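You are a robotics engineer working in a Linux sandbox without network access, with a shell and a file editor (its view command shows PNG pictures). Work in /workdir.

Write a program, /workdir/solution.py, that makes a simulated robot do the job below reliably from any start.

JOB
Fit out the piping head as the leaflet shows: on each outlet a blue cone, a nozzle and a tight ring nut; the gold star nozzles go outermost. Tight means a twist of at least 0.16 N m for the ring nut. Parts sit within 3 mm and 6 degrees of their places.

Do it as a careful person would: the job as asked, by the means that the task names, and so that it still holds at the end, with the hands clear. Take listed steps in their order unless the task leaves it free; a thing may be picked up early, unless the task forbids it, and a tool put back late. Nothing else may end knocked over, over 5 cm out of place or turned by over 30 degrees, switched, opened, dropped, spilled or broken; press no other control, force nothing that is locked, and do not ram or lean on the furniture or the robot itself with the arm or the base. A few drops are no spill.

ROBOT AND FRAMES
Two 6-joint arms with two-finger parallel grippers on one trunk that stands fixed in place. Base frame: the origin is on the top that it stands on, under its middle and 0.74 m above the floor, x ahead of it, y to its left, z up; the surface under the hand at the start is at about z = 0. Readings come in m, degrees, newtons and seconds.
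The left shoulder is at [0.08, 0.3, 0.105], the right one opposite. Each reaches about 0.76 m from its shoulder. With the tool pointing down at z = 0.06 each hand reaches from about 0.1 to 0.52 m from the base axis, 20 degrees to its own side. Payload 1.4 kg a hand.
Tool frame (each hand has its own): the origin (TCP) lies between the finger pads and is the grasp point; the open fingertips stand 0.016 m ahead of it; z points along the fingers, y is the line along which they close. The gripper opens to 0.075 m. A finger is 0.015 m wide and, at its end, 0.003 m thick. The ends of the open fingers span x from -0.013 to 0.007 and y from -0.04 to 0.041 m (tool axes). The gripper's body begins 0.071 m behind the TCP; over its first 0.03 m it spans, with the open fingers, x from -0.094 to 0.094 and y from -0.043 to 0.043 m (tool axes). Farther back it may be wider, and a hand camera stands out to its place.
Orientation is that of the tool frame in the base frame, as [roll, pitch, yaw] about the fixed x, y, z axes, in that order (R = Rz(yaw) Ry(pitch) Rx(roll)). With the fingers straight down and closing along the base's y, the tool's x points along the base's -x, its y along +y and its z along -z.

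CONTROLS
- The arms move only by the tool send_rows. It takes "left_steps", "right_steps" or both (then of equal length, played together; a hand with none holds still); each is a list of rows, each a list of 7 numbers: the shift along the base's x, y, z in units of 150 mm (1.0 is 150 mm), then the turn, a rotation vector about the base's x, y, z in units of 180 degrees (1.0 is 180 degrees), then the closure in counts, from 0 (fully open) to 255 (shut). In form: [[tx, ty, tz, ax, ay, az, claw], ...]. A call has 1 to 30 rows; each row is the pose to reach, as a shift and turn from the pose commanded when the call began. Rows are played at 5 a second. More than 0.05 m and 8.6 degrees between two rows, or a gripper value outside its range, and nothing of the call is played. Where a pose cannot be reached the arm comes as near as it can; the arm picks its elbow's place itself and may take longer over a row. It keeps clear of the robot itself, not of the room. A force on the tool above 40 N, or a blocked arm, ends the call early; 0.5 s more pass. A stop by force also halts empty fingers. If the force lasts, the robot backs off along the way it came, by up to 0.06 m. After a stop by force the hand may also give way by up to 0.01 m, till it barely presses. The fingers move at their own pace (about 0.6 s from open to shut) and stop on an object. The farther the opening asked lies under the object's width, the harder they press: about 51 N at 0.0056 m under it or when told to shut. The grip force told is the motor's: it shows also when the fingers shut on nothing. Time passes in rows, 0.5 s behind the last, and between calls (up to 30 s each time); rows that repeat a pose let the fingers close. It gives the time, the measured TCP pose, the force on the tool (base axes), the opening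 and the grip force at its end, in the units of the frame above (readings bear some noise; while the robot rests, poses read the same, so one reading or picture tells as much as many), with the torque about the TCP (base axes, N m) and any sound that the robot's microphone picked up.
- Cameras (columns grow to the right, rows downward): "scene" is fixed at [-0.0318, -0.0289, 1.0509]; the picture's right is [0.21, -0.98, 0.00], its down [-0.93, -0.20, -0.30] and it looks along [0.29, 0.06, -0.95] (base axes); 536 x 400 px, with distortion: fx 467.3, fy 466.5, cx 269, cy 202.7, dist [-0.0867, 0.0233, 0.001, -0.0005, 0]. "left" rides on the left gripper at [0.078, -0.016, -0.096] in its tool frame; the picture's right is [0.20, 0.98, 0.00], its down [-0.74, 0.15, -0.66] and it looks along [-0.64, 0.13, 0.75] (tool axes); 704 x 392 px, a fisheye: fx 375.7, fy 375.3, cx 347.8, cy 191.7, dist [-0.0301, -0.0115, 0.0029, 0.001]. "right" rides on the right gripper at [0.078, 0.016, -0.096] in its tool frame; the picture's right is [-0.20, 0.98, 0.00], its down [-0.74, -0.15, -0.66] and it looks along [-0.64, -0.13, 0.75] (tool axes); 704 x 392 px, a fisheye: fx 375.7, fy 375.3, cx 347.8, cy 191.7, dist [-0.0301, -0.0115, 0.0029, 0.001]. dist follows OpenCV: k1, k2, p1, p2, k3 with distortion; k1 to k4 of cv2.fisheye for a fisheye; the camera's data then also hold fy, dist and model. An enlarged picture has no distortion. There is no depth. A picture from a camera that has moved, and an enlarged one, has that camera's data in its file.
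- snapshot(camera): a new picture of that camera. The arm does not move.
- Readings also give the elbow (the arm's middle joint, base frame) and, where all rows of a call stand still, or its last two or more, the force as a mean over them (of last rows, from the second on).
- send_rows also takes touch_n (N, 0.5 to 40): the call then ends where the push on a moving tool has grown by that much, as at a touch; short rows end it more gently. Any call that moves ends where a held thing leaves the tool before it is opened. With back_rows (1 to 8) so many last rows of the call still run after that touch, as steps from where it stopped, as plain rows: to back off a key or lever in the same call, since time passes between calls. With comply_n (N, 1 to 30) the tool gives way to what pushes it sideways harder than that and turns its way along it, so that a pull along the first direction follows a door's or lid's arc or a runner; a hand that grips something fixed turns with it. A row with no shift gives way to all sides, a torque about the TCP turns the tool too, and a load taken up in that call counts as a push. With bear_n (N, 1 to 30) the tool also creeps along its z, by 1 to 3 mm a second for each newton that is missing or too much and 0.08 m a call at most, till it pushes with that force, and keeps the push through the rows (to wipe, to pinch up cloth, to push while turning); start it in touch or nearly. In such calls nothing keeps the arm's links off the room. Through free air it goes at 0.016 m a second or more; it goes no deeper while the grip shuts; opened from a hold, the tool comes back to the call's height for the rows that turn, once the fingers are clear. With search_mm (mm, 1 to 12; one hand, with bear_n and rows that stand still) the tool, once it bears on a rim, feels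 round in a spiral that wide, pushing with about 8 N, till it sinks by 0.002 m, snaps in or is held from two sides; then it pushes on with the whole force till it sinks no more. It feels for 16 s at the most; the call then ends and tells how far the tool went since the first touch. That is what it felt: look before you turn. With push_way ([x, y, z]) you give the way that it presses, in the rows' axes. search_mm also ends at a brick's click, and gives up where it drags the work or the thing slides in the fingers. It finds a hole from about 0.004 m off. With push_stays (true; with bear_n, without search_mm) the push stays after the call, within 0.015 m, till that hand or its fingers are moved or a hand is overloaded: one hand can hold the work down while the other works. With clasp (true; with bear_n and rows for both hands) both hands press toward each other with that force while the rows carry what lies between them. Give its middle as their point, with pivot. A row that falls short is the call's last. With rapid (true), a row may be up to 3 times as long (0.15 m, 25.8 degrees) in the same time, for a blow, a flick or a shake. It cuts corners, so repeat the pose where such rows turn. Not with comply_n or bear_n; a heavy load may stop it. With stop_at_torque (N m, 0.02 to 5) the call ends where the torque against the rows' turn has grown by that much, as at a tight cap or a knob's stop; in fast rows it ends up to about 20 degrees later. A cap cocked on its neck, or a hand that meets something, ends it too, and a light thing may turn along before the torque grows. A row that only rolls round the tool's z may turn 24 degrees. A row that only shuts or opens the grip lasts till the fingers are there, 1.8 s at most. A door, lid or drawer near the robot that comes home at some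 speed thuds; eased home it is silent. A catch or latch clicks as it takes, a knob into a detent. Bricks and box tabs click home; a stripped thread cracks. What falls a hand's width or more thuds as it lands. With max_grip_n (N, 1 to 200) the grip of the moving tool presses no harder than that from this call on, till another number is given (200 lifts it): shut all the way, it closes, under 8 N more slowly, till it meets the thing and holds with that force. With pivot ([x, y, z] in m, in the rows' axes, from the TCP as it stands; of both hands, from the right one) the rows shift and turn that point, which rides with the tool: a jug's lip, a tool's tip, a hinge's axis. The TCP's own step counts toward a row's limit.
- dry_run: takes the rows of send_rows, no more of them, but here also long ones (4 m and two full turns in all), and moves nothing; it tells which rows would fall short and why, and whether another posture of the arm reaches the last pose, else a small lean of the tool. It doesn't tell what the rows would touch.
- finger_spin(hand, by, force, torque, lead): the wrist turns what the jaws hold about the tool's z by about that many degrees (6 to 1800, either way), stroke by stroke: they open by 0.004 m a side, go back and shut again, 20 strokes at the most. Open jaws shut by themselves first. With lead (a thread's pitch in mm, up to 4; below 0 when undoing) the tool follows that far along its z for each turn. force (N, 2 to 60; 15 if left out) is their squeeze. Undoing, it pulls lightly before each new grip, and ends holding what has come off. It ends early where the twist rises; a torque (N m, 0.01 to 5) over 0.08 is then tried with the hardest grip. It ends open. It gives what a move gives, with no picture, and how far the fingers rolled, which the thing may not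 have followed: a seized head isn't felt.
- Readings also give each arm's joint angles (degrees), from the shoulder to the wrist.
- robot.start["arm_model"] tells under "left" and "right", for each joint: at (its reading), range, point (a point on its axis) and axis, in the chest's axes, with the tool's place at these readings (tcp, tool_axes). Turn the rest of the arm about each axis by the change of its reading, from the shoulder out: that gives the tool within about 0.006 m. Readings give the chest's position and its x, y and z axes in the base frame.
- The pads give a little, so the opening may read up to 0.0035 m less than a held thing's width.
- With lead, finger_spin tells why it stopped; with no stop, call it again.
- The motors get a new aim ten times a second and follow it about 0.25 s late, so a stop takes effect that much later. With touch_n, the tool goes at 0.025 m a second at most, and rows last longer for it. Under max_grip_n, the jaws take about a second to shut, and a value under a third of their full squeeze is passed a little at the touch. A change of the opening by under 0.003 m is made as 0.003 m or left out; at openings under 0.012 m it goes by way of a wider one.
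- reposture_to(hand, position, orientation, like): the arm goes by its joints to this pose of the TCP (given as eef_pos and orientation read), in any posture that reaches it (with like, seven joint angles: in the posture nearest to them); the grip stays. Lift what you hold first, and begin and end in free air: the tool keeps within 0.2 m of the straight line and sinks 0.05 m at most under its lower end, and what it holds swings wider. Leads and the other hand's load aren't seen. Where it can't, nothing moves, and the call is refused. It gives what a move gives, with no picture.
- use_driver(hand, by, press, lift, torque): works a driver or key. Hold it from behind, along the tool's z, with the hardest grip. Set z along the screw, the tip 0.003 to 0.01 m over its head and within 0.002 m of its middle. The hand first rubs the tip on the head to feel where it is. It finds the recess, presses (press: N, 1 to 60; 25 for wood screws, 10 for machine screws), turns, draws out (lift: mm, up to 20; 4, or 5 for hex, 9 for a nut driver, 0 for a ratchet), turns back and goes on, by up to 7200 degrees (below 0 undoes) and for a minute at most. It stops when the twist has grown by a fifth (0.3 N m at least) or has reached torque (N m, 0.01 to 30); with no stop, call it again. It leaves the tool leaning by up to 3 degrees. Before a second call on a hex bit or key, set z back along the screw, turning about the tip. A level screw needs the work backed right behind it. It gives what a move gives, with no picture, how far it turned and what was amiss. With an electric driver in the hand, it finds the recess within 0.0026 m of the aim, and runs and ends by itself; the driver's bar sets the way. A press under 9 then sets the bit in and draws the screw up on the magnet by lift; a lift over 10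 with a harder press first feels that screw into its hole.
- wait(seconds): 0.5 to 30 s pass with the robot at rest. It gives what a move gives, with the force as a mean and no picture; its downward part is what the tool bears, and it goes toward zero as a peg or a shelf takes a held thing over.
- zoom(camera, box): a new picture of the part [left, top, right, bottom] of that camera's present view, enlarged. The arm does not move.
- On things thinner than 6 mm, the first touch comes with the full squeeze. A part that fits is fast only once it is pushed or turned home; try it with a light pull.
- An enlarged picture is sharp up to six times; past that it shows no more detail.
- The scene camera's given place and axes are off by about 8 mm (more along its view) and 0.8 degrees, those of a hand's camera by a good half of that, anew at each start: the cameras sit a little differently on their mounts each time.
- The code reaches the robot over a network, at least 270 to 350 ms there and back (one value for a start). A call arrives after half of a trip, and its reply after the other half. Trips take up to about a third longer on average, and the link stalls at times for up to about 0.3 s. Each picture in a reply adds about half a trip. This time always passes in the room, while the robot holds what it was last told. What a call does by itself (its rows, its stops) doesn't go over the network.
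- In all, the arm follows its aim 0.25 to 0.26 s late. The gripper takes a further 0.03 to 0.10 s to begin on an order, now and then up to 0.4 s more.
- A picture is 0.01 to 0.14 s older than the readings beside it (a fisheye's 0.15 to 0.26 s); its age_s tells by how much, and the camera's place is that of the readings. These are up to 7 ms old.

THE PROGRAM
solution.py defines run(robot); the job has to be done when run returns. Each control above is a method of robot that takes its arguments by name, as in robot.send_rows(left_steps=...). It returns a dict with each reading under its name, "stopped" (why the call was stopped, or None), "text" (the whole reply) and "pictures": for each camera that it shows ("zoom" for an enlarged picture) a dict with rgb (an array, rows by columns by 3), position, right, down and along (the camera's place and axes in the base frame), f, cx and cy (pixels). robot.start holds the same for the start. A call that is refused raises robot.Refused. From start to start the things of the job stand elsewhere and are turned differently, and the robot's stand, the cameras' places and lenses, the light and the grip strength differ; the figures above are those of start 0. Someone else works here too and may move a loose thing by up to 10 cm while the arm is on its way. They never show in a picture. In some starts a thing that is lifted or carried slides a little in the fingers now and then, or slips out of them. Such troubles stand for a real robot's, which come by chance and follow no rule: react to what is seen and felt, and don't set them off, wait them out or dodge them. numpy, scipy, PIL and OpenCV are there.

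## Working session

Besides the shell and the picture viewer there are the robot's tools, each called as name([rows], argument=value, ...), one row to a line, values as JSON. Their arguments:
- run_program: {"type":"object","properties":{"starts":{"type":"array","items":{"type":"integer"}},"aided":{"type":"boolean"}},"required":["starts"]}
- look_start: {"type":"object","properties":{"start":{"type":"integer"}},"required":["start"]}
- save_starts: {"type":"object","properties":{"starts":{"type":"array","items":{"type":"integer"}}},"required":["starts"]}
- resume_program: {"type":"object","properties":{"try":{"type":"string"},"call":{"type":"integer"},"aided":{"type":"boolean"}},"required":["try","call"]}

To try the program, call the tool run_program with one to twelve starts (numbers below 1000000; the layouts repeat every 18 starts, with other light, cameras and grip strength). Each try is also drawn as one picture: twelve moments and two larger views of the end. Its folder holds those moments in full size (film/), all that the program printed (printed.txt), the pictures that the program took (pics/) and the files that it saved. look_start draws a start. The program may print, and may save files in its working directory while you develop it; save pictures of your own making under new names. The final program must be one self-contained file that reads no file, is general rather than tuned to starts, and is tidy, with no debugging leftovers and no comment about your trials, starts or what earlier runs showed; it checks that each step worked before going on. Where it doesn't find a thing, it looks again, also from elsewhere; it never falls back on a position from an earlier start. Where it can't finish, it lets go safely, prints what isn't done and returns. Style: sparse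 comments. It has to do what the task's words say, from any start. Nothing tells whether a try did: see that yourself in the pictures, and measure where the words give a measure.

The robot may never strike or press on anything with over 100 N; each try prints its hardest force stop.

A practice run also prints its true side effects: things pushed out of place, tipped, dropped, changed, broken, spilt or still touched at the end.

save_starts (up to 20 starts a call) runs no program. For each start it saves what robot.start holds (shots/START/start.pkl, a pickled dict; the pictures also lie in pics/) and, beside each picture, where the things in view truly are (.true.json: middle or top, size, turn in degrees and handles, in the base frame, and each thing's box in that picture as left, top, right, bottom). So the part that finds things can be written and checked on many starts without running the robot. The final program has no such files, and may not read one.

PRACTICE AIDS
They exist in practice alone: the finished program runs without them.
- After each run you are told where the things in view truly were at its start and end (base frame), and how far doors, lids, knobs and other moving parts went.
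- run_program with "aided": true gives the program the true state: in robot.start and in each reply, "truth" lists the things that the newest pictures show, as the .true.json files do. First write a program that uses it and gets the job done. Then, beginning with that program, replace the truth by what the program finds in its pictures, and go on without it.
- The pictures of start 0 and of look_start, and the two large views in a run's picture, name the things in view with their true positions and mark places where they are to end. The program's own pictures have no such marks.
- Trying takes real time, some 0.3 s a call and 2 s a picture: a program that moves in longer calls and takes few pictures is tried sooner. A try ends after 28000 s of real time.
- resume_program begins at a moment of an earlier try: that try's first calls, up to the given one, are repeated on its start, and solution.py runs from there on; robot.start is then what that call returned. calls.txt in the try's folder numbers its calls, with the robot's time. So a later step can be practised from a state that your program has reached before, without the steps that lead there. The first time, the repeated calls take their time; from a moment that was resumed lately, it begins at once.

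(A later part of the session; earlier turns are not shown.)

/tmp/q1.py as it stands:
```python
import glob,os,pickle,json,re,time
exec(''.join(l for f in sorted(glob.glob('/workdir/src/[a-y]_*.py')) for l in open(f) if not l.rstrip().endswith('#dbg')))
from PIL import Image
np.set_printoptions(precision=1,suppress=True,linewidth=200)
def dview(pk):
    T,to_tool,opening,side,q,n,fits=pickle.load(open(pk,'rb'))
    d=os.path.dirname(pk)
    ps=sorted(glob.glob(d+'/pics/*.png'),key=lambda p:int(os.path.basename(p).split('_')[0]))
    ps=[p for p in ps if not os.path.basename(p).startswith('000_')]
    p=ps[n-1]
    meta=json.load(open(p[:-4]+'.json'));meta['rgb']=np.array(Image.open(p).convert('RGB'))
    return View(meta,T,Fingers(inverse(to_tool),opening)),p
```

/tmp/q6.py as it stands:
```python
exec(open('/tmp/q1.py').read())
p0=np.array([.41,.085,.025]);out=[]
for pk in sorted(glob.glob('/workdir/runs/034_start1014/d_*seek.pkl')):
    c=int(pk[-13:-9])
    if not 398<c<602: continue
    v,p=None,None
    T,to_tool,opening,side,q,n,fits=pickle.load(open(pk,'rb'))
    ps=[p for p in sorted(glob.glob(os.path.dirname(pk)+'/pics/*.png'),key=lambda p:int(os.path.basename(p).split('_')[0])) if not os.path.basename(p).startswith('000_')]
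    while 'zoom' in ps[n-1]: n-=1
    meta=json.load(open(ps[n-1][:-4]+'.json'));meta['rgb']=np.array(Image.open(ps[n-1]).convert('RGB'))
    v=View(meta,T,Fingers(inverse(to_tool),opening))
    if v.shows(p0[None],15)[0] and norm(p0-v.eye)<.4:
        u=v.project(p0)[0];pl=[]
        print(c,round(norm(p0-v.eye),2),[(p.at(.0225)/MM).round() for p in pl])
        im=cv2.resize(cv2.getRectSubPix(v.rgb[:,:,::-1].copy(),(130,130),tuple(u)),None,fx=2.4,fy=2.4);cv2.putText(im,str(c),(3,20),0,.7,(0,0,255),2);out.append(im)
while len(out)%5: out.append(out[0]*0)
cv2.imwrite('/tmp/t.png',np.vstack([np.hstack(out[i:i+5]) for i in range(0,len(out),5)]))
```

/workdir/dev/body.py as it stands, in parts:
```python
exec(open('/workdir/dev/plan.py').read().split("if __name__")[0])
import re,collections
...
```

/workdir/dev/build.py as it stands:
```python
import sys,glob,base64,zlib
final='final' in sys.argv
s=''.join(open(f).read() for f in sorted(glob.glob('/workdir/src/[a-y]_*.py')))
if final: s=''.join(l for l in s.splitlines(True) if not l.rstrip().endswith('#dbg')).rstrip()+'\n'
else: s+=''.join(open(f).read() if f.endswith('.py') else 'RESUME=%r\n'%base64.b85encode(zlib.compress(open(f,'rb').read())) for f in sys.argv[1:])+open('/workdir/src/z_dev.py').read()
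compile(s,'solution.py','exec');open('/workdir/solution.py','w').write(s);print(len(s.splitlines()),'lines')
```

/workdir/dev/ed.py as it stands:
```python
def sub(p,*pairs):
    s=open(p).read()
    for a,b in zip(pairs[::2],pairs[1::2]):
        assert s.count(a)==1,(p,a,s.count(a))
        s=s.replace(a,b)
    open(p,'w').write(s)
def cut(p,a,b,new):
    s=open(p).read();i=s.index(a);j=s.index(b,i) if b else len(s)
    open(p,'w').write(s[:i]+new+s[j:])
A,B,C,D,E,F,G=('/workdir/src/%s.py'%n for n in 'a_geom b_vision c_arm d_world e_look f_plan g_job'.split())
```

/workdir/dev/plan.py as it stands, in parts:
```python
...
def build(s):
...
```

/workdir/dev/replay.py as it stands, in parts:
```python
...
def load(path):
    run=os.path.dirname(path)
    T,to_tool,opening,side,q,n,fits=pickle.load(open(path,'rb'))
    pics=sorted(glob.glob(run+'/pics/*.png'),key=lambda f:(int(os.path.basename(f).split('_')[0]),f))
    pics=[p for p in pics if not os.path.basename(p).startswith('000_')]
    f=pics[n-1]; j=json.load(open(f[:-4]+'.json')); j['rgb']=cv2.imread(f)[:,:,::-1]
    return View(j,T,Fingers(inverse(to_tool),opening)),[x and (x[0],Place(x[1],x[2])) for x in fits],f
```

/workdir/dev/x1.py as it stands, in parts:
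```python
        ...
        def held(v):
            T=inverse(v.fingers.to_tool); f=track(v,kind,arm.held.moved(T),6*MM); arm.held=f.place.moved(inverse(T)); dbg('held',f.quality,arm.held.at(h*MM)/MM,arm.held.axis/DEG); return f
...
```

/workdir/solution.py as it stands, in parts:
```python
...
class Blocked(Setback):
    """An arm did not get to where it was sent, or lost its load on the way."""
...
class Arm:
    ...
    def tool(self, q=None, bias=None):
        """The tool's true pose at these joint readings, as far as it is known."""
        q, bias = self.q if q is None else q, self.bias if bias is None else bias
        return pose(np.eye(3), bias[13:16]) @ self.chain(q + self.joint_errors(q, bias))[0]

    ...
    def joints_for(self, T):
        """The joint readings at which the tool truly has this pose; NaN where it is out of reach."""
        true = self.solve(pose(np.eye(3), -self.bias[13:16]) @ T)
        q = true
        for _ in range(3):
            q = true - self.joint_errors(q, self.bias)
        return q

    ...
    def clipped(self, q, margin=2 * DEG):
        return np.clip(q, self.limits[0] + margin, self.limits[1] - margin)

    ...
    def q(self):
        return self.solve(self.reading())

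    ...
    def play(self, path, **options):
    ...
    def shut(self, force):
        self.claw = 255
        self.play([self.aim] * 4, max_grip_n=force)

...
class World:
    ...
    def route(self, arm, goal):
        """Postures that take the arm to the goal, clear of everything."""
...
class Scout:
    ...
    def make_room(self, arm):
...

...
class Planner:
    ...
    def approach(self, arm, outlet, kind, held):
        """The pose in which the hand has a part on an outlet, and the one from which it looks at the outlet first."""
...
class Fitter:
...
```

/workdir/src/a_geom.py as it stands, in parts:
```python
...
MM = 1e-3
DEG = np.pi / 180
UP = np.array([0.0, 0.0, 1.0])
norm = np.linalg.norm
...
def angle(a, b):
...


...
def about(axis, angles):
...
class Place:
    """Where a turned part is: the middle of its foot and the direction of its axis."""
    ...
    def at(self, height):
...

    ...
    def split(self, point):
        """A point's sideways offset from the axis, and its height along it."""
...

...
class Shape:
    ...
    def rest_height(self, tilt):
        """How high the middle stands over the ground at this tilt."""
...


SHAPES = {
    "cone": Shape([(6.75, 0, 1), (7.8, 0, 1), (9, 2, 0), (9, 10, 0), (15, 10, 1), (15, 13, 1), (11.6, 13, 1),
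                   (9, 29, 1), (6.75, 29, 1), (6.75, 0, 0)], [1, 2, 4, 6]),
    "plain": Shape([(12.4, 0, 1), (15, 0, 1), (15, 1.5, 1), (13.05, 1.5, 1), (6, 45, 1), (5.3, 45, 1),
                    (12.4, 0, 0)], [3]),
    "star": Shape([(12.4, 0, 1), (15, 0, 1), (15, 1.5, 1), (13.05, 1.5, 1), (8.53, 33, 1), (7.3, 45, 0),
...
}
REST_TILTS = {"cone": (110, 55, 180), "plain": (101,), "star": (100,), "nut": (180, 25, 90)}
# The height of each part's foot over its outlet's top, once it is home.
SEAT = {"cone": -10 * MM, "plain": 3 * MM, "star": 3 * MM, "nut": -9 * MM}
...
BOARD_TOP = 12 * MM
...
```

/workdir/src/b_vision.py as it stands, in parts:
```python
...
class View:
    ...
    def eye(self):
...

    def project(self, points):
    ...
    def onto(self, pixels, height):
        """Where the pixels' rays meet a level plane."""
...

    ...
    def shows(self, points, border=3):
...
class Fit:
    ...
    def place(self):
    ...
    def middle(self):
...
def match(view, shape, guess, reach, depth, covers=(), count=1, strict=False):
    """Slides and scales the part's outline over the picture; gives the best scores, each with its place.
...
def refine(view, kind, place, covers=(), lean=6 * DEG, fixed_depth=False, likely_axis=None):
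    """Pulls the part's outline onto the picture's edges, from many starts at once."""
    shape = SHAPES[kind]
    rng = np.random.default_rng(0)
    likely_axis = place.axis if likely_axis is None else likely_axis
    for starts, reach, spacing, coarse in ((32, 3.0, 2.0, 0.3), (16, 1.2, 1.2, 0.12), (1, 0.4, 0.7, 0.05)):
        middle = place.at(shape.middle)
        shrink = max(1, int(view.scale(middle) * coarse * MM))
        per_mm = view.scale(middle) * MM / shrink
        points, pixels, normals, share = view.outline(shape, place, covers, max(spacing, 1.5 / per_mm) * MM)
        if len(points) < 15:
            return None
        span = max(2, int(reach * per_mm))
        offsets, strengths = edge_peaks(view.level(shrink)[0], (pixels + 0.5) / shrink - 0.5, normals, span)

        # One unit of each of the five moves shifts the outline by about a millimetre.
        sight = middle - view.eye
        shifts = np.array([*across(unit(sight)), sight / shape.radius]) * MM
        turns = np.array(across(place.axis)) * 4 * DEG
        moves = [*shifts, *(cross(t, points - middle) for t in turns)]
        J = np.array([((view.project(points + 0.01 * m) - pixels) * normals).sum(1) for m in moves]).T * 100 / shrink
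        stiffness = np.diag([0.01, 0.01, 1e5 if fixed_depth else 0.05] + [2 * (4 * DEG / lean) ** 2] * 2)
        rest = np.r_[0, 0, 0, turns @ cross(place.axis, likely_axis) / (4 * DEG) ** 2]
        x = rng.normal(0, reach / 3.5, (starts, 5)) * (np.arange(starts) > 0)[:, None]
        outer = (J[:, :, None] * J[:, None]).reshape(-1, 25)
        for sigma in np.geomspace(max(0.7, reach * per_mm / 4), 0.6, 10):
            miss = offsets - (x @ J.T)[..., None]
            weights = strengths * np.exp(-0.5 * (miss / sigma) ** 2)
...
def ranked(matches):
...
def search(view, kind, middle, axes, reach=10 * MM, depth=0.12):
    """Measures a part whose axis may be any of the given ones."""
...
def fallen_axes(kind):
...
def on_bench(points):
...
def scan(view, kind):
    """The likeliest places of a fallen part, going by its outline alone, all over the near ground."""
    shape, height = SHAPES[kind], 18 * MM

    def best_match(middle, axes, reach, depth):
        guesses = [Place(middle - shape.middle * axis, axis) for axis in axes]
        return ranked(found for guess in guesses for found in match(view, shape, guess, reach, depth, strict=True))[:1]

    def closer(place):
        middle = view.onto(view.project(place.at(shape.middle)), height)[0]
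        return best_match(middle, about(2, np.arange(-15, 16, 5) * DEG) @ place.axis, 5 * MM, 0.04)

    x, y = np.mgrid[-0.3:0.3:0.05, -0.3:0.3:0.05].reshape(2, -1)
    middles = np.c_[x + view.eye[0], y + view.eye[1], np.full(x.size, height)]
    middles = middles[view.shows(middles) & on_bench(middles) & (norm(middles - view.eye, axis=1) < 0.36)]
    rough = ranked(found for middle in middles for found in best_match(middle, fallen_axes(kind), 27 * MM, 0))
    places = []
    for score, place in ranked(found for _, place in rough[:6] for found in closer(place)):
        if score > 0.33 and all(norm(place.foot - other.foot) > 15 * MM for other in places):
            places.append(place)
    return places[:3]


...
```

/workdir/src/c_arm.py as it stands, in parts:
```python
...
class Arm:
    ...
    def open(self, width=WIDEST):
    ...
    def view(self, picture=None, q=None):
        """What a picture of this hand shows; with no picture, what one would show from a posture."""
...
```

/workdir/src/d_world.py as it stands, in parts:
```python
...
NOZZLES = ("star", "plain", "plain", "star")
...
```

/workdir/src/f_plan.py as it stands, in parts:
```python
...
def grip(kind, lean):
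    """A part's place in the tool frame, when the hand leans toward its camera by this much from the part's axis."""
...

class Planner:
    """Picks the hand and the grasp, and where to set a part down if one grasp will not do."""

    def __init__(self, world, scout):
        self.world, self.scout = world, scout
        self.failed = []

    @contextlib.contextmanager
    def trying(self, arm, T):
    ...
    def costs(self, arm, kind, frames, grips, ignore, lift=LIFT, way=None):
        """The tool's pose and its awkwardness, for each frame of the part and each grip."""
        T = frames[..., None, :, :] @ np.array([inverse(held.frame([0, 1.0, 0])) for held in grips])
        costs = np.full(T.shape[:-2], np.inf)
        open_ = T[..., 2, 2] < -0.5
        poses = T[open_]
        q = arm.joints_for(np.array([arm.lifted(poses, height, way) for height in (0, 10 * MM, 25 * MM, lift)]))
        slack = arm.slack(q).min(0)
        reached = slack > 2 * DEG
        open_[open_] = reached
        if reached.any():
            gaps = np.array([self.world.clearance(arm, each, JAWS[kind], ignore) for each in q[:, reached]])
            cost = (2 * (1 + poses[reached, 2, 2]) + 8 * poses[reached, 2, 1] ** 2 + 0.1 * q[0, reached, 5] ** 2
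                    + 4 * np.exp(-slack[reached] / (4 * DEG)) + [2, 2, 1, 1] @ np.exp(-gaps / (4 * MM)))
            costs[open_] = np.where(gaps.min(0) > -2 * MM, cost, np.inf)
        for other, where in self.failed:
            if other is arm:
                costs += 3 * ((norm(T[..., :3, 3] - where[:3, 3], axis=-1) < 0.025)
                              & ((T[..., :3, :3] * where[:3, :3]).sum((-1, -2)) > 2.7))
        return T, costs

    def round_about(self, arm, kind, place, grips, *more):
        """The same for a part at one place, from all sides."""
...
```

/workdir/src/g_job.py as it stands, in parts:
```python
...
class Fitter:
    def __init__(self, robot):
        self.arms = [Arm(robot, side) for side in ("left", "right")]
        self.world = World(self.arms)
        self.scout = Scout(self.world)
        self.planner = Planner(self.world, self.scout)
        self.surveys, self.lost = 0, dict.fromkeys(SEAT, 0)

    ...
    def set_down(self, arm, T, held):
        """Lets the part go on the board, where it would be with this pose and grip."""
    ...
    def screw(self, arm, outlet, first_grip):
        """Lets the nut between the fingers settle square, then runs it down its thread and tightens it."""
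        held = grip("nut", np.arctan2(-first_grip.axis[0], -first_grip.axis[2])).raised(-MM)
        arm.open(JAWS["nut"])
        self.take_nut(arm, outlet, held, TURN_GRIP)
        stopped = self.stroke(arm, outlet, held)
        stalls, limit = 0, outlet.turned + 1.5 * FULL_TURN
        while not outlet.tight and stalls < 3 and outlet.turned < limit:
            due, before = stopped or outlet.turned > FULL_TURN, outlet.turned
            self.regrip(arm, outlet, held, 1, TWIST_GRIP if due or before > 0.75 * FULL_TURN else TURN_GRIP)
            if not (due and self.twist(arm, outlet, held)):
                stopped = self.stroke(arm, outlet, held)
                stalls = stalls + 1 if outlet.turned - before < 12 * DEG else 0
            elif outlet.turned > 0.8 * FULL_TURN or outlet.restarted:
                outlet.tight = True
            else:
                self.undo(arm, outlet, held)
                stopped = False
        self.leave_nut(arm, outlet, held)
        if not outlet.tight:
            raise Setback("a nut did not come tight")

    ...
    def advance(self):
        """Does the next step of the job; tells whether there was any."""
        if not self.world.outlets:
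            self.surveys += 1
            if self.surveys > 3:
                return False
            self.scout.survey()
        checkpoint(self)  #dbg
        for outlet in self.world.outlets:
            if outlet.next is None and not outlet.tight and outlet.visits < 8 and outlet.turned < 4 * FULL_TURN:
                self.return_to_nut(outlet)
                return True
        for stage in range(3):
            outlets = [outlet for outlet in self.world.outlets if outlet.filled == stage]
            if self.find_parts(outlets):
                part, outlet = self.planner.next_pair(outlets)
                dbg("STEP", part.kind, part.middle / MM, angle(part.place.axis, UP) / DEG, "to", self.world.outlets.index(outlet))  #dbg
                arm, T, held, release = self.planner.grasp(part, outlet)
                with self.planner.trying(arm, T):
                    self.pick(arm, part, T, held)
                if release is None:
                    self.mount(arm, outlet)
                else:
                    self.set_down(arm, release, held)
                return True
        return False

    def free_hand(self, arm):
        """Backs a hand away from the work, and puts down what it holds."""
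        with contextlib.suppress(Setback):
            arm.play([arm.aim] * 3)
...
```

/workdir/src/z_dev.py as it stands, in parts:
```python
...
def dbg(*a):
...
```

View /tmp/t.png

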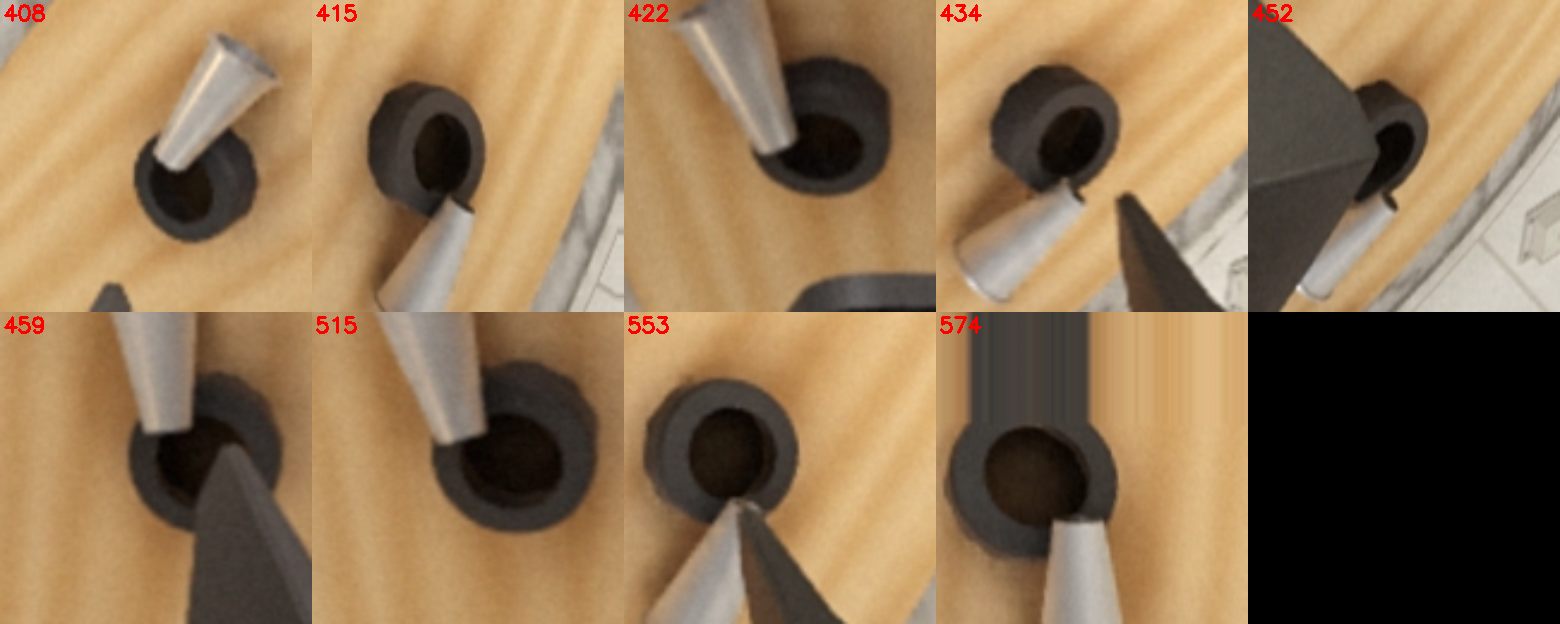

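```bash
cd /workdir; python3 - <<'E'
import re,glob,collections
N=collections.Counter();Lost=collections.Counter()
for f in sorted(glob.glob('/workdir/runs/0[123]*_start*/log.txt')):
    if int(f.split('/')[-2][:3])<15: continue
    kind=lean=None
    for l in open(f):
        m=re.search(r'STEP (\w+)',l)
        if m:
            if lean is not None: N[kind,lean]+=1
            kind,lean=m[1],None
        m=re.search(r' plan \w+ lean (\S+)',l)
        if m: lean=int(float(m[1]))
        if 'SETBACK' in l and ('held thing' in l or 'no longer in the' in l) and lean is not None: Lost[kind,lean]+=1
for kind in ('cone','plain','star','nut'):
    print(kind,' '.join(f'{l}:{Lost[k,l]}/{n}' for (k,l),n in sorted(N.items()) if k==kind))
E
```

```text
cone -144:0/1 -138:0/4 -132:0/6 -126:0/9 -120:0/4 -114:0/7 -108:1/54 -102:0/3 -96:0/11 -90:0/1 -84:0/6 -78:0/18 -72:1/10 -66:0/3 -54:3/8 -42:0/3 -36:0/3 -30:0/1 -24:0/1 -18:0/3 -12:0/7 -6:0/6 0:1/88 6:0/181 12:0/32 18:0/26 24:0/11 30:0/10 42:0/1 54:0/1 78:0/2 84:0/3 90:0/1 96:0/1 102:0/1 108:0/1 114:0/1 132:0/1 144:0/1
plain -102:0/2 -96:0/3 -90:0/1 -72:0/2 -60:3/6 -54:11/33 -48:0/2 -42:0/1 0:0/1 6:1/95 12:1/58 18:2/20 24:0/12 30:0/1 54:0/1 66:0/5 72:0/5 78:0/1 102:0/5 108:0/10 120:0/1 132:0/1 138:0/1 144:0/3 150:0/1
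star -102:0/3 -96:0/2 -72:0/1 -54:2/6 -48:0/2 -6:0/1 0:0/9 6:0/97 12:0/51 18:0/20 30:0/1 54:0/1 72:0/1 102:0/2 132:0/1
nut -138:0/1 -72:0/1 -66:0/1 -60:0/1 -18:1/1 -12:0/4 0:0/2 6:0/4 12:9/247 18:1/10 30:0/1 90:0/1 96:0/2
```

```bash
cd /workdir && cp -r src /tmp/src_034 && cat > /tmp/e3.py <<'E'
exec(open('/workdir/dev/ed.py').read())
sub(F,'''class Planner:''','''def at_fingertips(kind, held):
    """Whether a part's taper runs out over the very tips of the fingers, which hold it poorly."""
    return kind != "nut" and abs(lean_of(held) + 55 * DEG) < 12 * DEG


class Planner:''','''def at_fingertips(kind, held):''','''def lean_of(held):
    return np.arctan2(-held.axis[0], -held.axis[2])


def at_fingertips(kind, held):''','''        return T, costs

    def round_about''','''        return T, costs + [6 * at_fingertips(kind, held) for held in grips]

    def round_about''')
sub(G,'grip("nut", np.arctan2(-first_grip.axis[0], -first_grip.axis[2]))','grip("nut", lean_of(first_grip))',
'''                    self.set_down(arm, release, held)
                return True
        return False
''','''                    self.set_down(arm, release, held)
                return True
        if any(self.lost.values()) and not self.sought_again:
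            self.lost, self.sought_again = dict.fromkeys(SEAT, 0), True
            return True
        return False
''','self.surveys, self.lost = 0, dict.fromkeys(SEAT, 0)','self.surveys, self.lost, self.sought_again = 0, dict.fromkeys(SEAT, 0), False')
sub(A,'"plain": (101,), "star": (100,), "nut"','"plain": (101, 76), "star": (100, 76), "nut"')
cut(B,'    shape, height = SHAPES[kind], 18 * MM\n','    places = []\n','''    shape = SHAPES[kind]

    def lying(spot, axis):
        height = 0.7 * BOARD_TOP + shape.rest_height(angle(axis, UP))
        return Place(view.onto(view.project(spot), height)[0] - shape.middle * axis, axis)

    def best_match(spot, axes, reach, depth):
        guesses = [lying(spot, axis) for axis in axes]
        return ranked(found for guess in guesses for found in match(view, shape, guess, reach, depth, strict=True))[:1]

    def closer(place):
        return best_match(place.at(shape.middle), about(2, np.arange(-15, 16, 5) * DEG) @ place.axis, 5 * MM, 0.04)

    x, y = np.mgrid[-0.3:0.3:0.05, -0.3:0.3:0.05].reshape(2, -1)
    spots = np.c_[x + view.eye[0], y + view.eye[1], np.full(x.size, 20 * MM)]
    spots = spots[view.shows(spots) & on_bench(spots) & (norm(spots - view.eye, axis=1) < 0.36)]
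    rough = ranked(found for spot in spots for found in best_match(spot, fallen_axes(kind), 27 * MM, 0))
''')
E
python3 /tmp/e3.py && grep -n "REST_TILTS\|fallen_axes" src/*.py && sed -i 's/;pl=\[\]/;pl=scan(v,"plain")/' /tmp/q6.py && time python3 /tmp/q6.py; cat dev/plan.py
```

```text
src/a_geom.py:191:REST_TILTS = {"cone": (110, 55, 180), "plain": (101, 76), "star": (100, 76), "nut": (180, 25, 90)}
src/b_vision.py:289:def fallen_axes(kind):
src/b_vision.py:291:    for tilt in np.radians(REST_TILTS[kind]):
src/b_vision.py:337:                fallen = search(view, kind, middle, fallen_axes(kind))
src/b_vision.py:367:    rough = ranked(found for spot in spots for found in best_match(spot, fallen_axes(kind), 27 * MM, 0))
src/g_job.py:24:            fits = [fit, search(view, part.kind, part.middle, [UP, *fallen_axes(part.kind)], 14 * MM)]
408 0.33 [array([289.,  72.,  29.]), array([408.,  52.,  27.]), array([403.,  83.,   8.])]
415 0.33 [array([291.,  74.,  19.]), array([427.,  80.,  11.]), array([175., -21.,  38.])]
422 0.28 [array([580., 138.,  10.]), array([612., -63.,  18.]), array([ 598., -185.,   24.])]
434 0.32 [array([432.,  84.,  10.]), array([173., -25.,  36.]), array([420., -93.,  19.])]
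452 0.37 [array([204., -65.,  28.]), array([164.,  46.,  19.]), array([-33., -24.,  18.])]
459 0.25 [array([292.,  74.,  28.]), array([408.,  45.,  38.]), array([606.,  19.,  11.])]
515 0.24 [array([394.,  70.,  20.]), array([641.,  56.,  27.]), array([610., -37.,  19.])]
553 0.27 [array([285.,  77.,   9.]), array([ 432., -121.,   17.]), array([599.,  54.,  32.])]
574 0.24 [array([409.,  48.,  29.]), array([602., 149.,   7.]), array([ 432., -120.,   19.])]
# offline planner check on the true layouts
exec(open('dev/lib.py').read())
LOG=[]
def dbg(*a): LOG.append(a)
def build(s):
    class Rb:
        start=pickle.load(open(f'shots/{s}/start.pkl','rb'))
        def dry_run(**k): return {'text':''}
    F=Fitter(Rb); F.scout.make_room=id; W=F.world; rng=np.random.default_rng(s)
    for t in truth(s):
        c=np.array(t['centre']); yaw=t['yaw']*DEG; tilt=t['tilt']*DEG
        if t['name'] in NAMES:
            k=NAMES[t['name']]; ax=about(2,rng.uniform(0,6.3))@about(1,tilt)@UP; W.things.append(Thing(k,Place(c-SHAPES[k].middle*ax,ax)))
        elif t['name']=='nozzle board': W.board=pose(about(2,yaw+np.pi/2),np.r_[c[:2],0])
        elif t['name']=='piping head':
            R=about(2,yaw)@about(0,tilt); W.head=pose(R,c+R[:,2]*.024)
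            W.outlets=[Outlet(n) for n in NOZZLES]
            for i,o in enumerate(W.outlets): o.place=Place(carry(W.head,np.array([(i-1.5)*.07,0,0])),R[:,2])
    return F
if __name__=='__main__':
  for s in map(int,sys.argv[1:]):
    F=build(s);W=F.world;out=[];t0=time.time()
    for stage in range(3):
        for _ in range(14):
            O=[o for o in W.outlets if o.filled==stage]
            if not any(W.loose(o.next) for o in O): break
            part,o=F.planner.next_pair(O)
            try: arm,T,held,rel=F.planner.grasp(part,o)
            except Setback as e: out.append(f'FAIL {part.kind}{np.round(part.middle,3)}');W.things.remove(part);o.filled+=1;continue
            p=[l for l in LOG if l[0]=='plan'][-1]
            if rel is None: W.things.remove(part);arm.load,arm.held=part,held;F.planner.approach(arm,o,part.kind,held);arm.load=None;o.filled+=1;out.append(f'{part.kind[0]}{arm.side[0].upper()}{p[3]:.0f}({p[5]:.1f}+{p[7]:.1f})')
            else:
                pl=held.moved(rel);tl=round(angle(pl.axis,UP)/DEG);rest=RELEASES[part.kind][tl];ax=about(2,np.arctan2(pl.axis[1],pl.axis[0]))@about(1,rest*DEG)@UP;sh=SHAPES[part.kind]
                part.place=Place(np.r_[pl.at(sh.middle)[:2],BOARD_TOP+sh.rest_height(rest*DEG)]-sh.middle*ax,ax);out.append(f'[{part.kind[0]}{arm.side[0].upper()}{p[3]:.0f}({p[5]:.1f}+{p[9]:.1f})>{tl}]')
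    print(s,' '.join(out),f'{time.time()-t0:.0f}s',flush=True)
real	0m41.915s
user	1m21.787s
sys	0m0.205s
```

```bash
cd /workdir && export OMP_NUM_THREADS=1 OPENBLAS_NUM_THREADS=1 && cat > /tmp/q7.py <<'E'
import sys
__name__='x'
src=open('/workdir/dev/plan.py').read()
src=src.replace("if __name__=='__main__':","if 1:").replace("F=build(s);W=F.world;","""F=build(s);W=F.world;rng=np.random.default_rng(s+5)
    W.things=[t for t in W.things if t.kind!='cone']
    for o in W.outlets: o.filled=1
    for t in W.things:
        if t.kind in NOZZLES:
            ax=about(2,rng.uniform(0,6.3))@about(1,101*DEG)@UP;t.place=Place(np.r_[t.middle[:2],.0225]-.0225*ax,ax)
    """).replace("for stage in range(3)","for stage in (1,)")
exec(src)
E
(timeout 550 python3 /tmp/q7.py 0 3 6 9 12 15 > /tmp/a.txt &  timeout 550 python3 dev/plan.py 0 1 2 3 4 5 6 7 8 9 10 11 12 13 14 15 16 17 > /tmp/b.txt; wait); cat /tmp/a.txt | sed 's/([^)]*)//g'; echo; sed 's/([^)]*)//g' /tmp/b.txt
```

```text
0 [pL-72>22] pL6 [pR78>22] pL6 [sL-72>22] sL6 [sR78>22] sR6 46s
3 [pL-72>22] pL6 [sL-72>22] sL6 [pR102>101] [sL102>100] [pR60>11] pL6 [sL60>11] sR6 66s
6 [sL78>22] sL6 [sL72>22] sR6 [pR-72>22] pR12 [pR-72>22] pR12 56s
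9 [sL102>100] sL54 [pR-72>22] pR6 [sL108>100] sL54 [pR72>22] pL6 72s
12 [sL-72>22] sL6 [pL-72>22] pL6 [pL72>22] pR6 [sR78>22] sR6 46s
15 [sR-84>100] sR54 [pR102>101] pR54 [pR-72>22] pR6 [sR66>11] sL6 47s

0 cR6 cL0 cL6 cR6 pL12 pR12 sL12 sR18 nR12 nL12 nR12 nL12 28s
1 cL6 cR6 cL6 cR-42 sL6 pR6 pL6 sR12 nR12 nL12 nL12 nR12 28s
2 cL6 cR6 cL6 cR6 pR6 sL6 sR6 pR12 nL12 nL12 nR12 nL6 28s
3 cL6 cR6 cL6 cR6 pL6 sL6 pR6 sL12 nL12 nR12 nR12 nL12 27s
4 cL6 cR6 [cL90>55] cR18 [cL84>55] cL18 sL6 sL6 pL6 pR12 nL12 nL12 nL12 nR12 56s
5 cR6 cL6 cR0 cL6 pR6 pR12 sR12 sL12 nL12 nR12 nR12 nL12 28s
6 cR6 cR6 cL6 [cR120>66] cL-12 sL6 sR12 pL18 pR24 nR12 nL12 nR12 nL12 42s
7 cL0 cR6 cL0 cR6 sL0 sR6 pR6 pL6 nR12 nL12 nL12 nR12 25s
8 cR6 cL6 cR6 [cL-90>55] cR-18 sL6 pR6 pL12 sR18 nR12 nL12 nR12 nL12 38s
9 cL6 cR6 cR6 cL6 pR6 sL6 pR12 sL18 nR12 nR12 nL12 nR12 24s
10 cL6 cL6 cR6 cL0 pL6 pR6 sL12 sL6 nR12 nL12 nL12 nR12 25s
11 cR6 cR6 cL6 [cL102>55] cR24 pR6 pR12 sL12 sL18 nR12 nR12 nL12 nR12 34s
12 cR6 cR6 cL6 cL6 pL6 sR12 pR12 sL12 nL12 nR12 nL12 nR12 26s
13 cL6 cR6 cL6 cL6 pL6 pR12 sL6 sR18 nL12 nL12 nR12 nL12 24s
14 cR6 cR6 [cL-96>66] cL18 sR6 pR12 sR12 nR12 nL12 nL12 28s
15 cR6 [cR-72>55] cR18 [cL-78>55] cL18 sL6 sR12 pR12 nR12 nL12 nL12 33s
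16 cR6 cR6 cL6 cL6 pR6 sR12 sR6 pL12 nL12 nR12 nL12 nR6 23s
17 cR0 cR-6 cL6 cR18 pR6 sL6 sR0 pL18 nR12 nL18 nR0 nR-18 20s
```

```bash
cd /workdir && cat > dev/xdrop.py <<'E'
CAP = 2200
_mount, _advance, _dropped = Fitter.mount, Fitter.advance, []
def _dropping(self, arm, outlet):
    kind = arm.load.kind
    if kind not in NOZZLES or (kind, outlet) in _dropped or sum(k == kind for k, _ in _dropped) >= 1 + (kind == "plain"):
        return _mount(self, arm, outlet)
    _dropped.append((kind, outlet))
    rng = np.random.default_rng(int(abs(arm.q.sum()) * 1e5))
    goal = arm.joints_for(self.planner.approach(arm, outlet, kind, arm.held)[1])
    self.scout.make_room(arm)
    path = arm.path(self.world.route(arm, arm.clipped(goal)), 0.7)
    arm.play(path[:1 + int(len(path) * rng.uniform(0.1, 0.6))])
    part = arm.load
    dbg("DROP", kind, "at", arm.tool()[:3, 3] / MM)
    arm.open(); arm.shut(15); arm.load = part
    raise Blocked("practice drop " + kind)
def _until_nuts(self):
    return not (self.world.outlets and all(o.filled >= 2 for o in self.world.outlets)) and _advance(self)
Fitter.mount, Fitter.advance = _dropping, _until_nuts
E
python3 dev/build.py dev/xdrop.py
```

```text
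2233 lines
```

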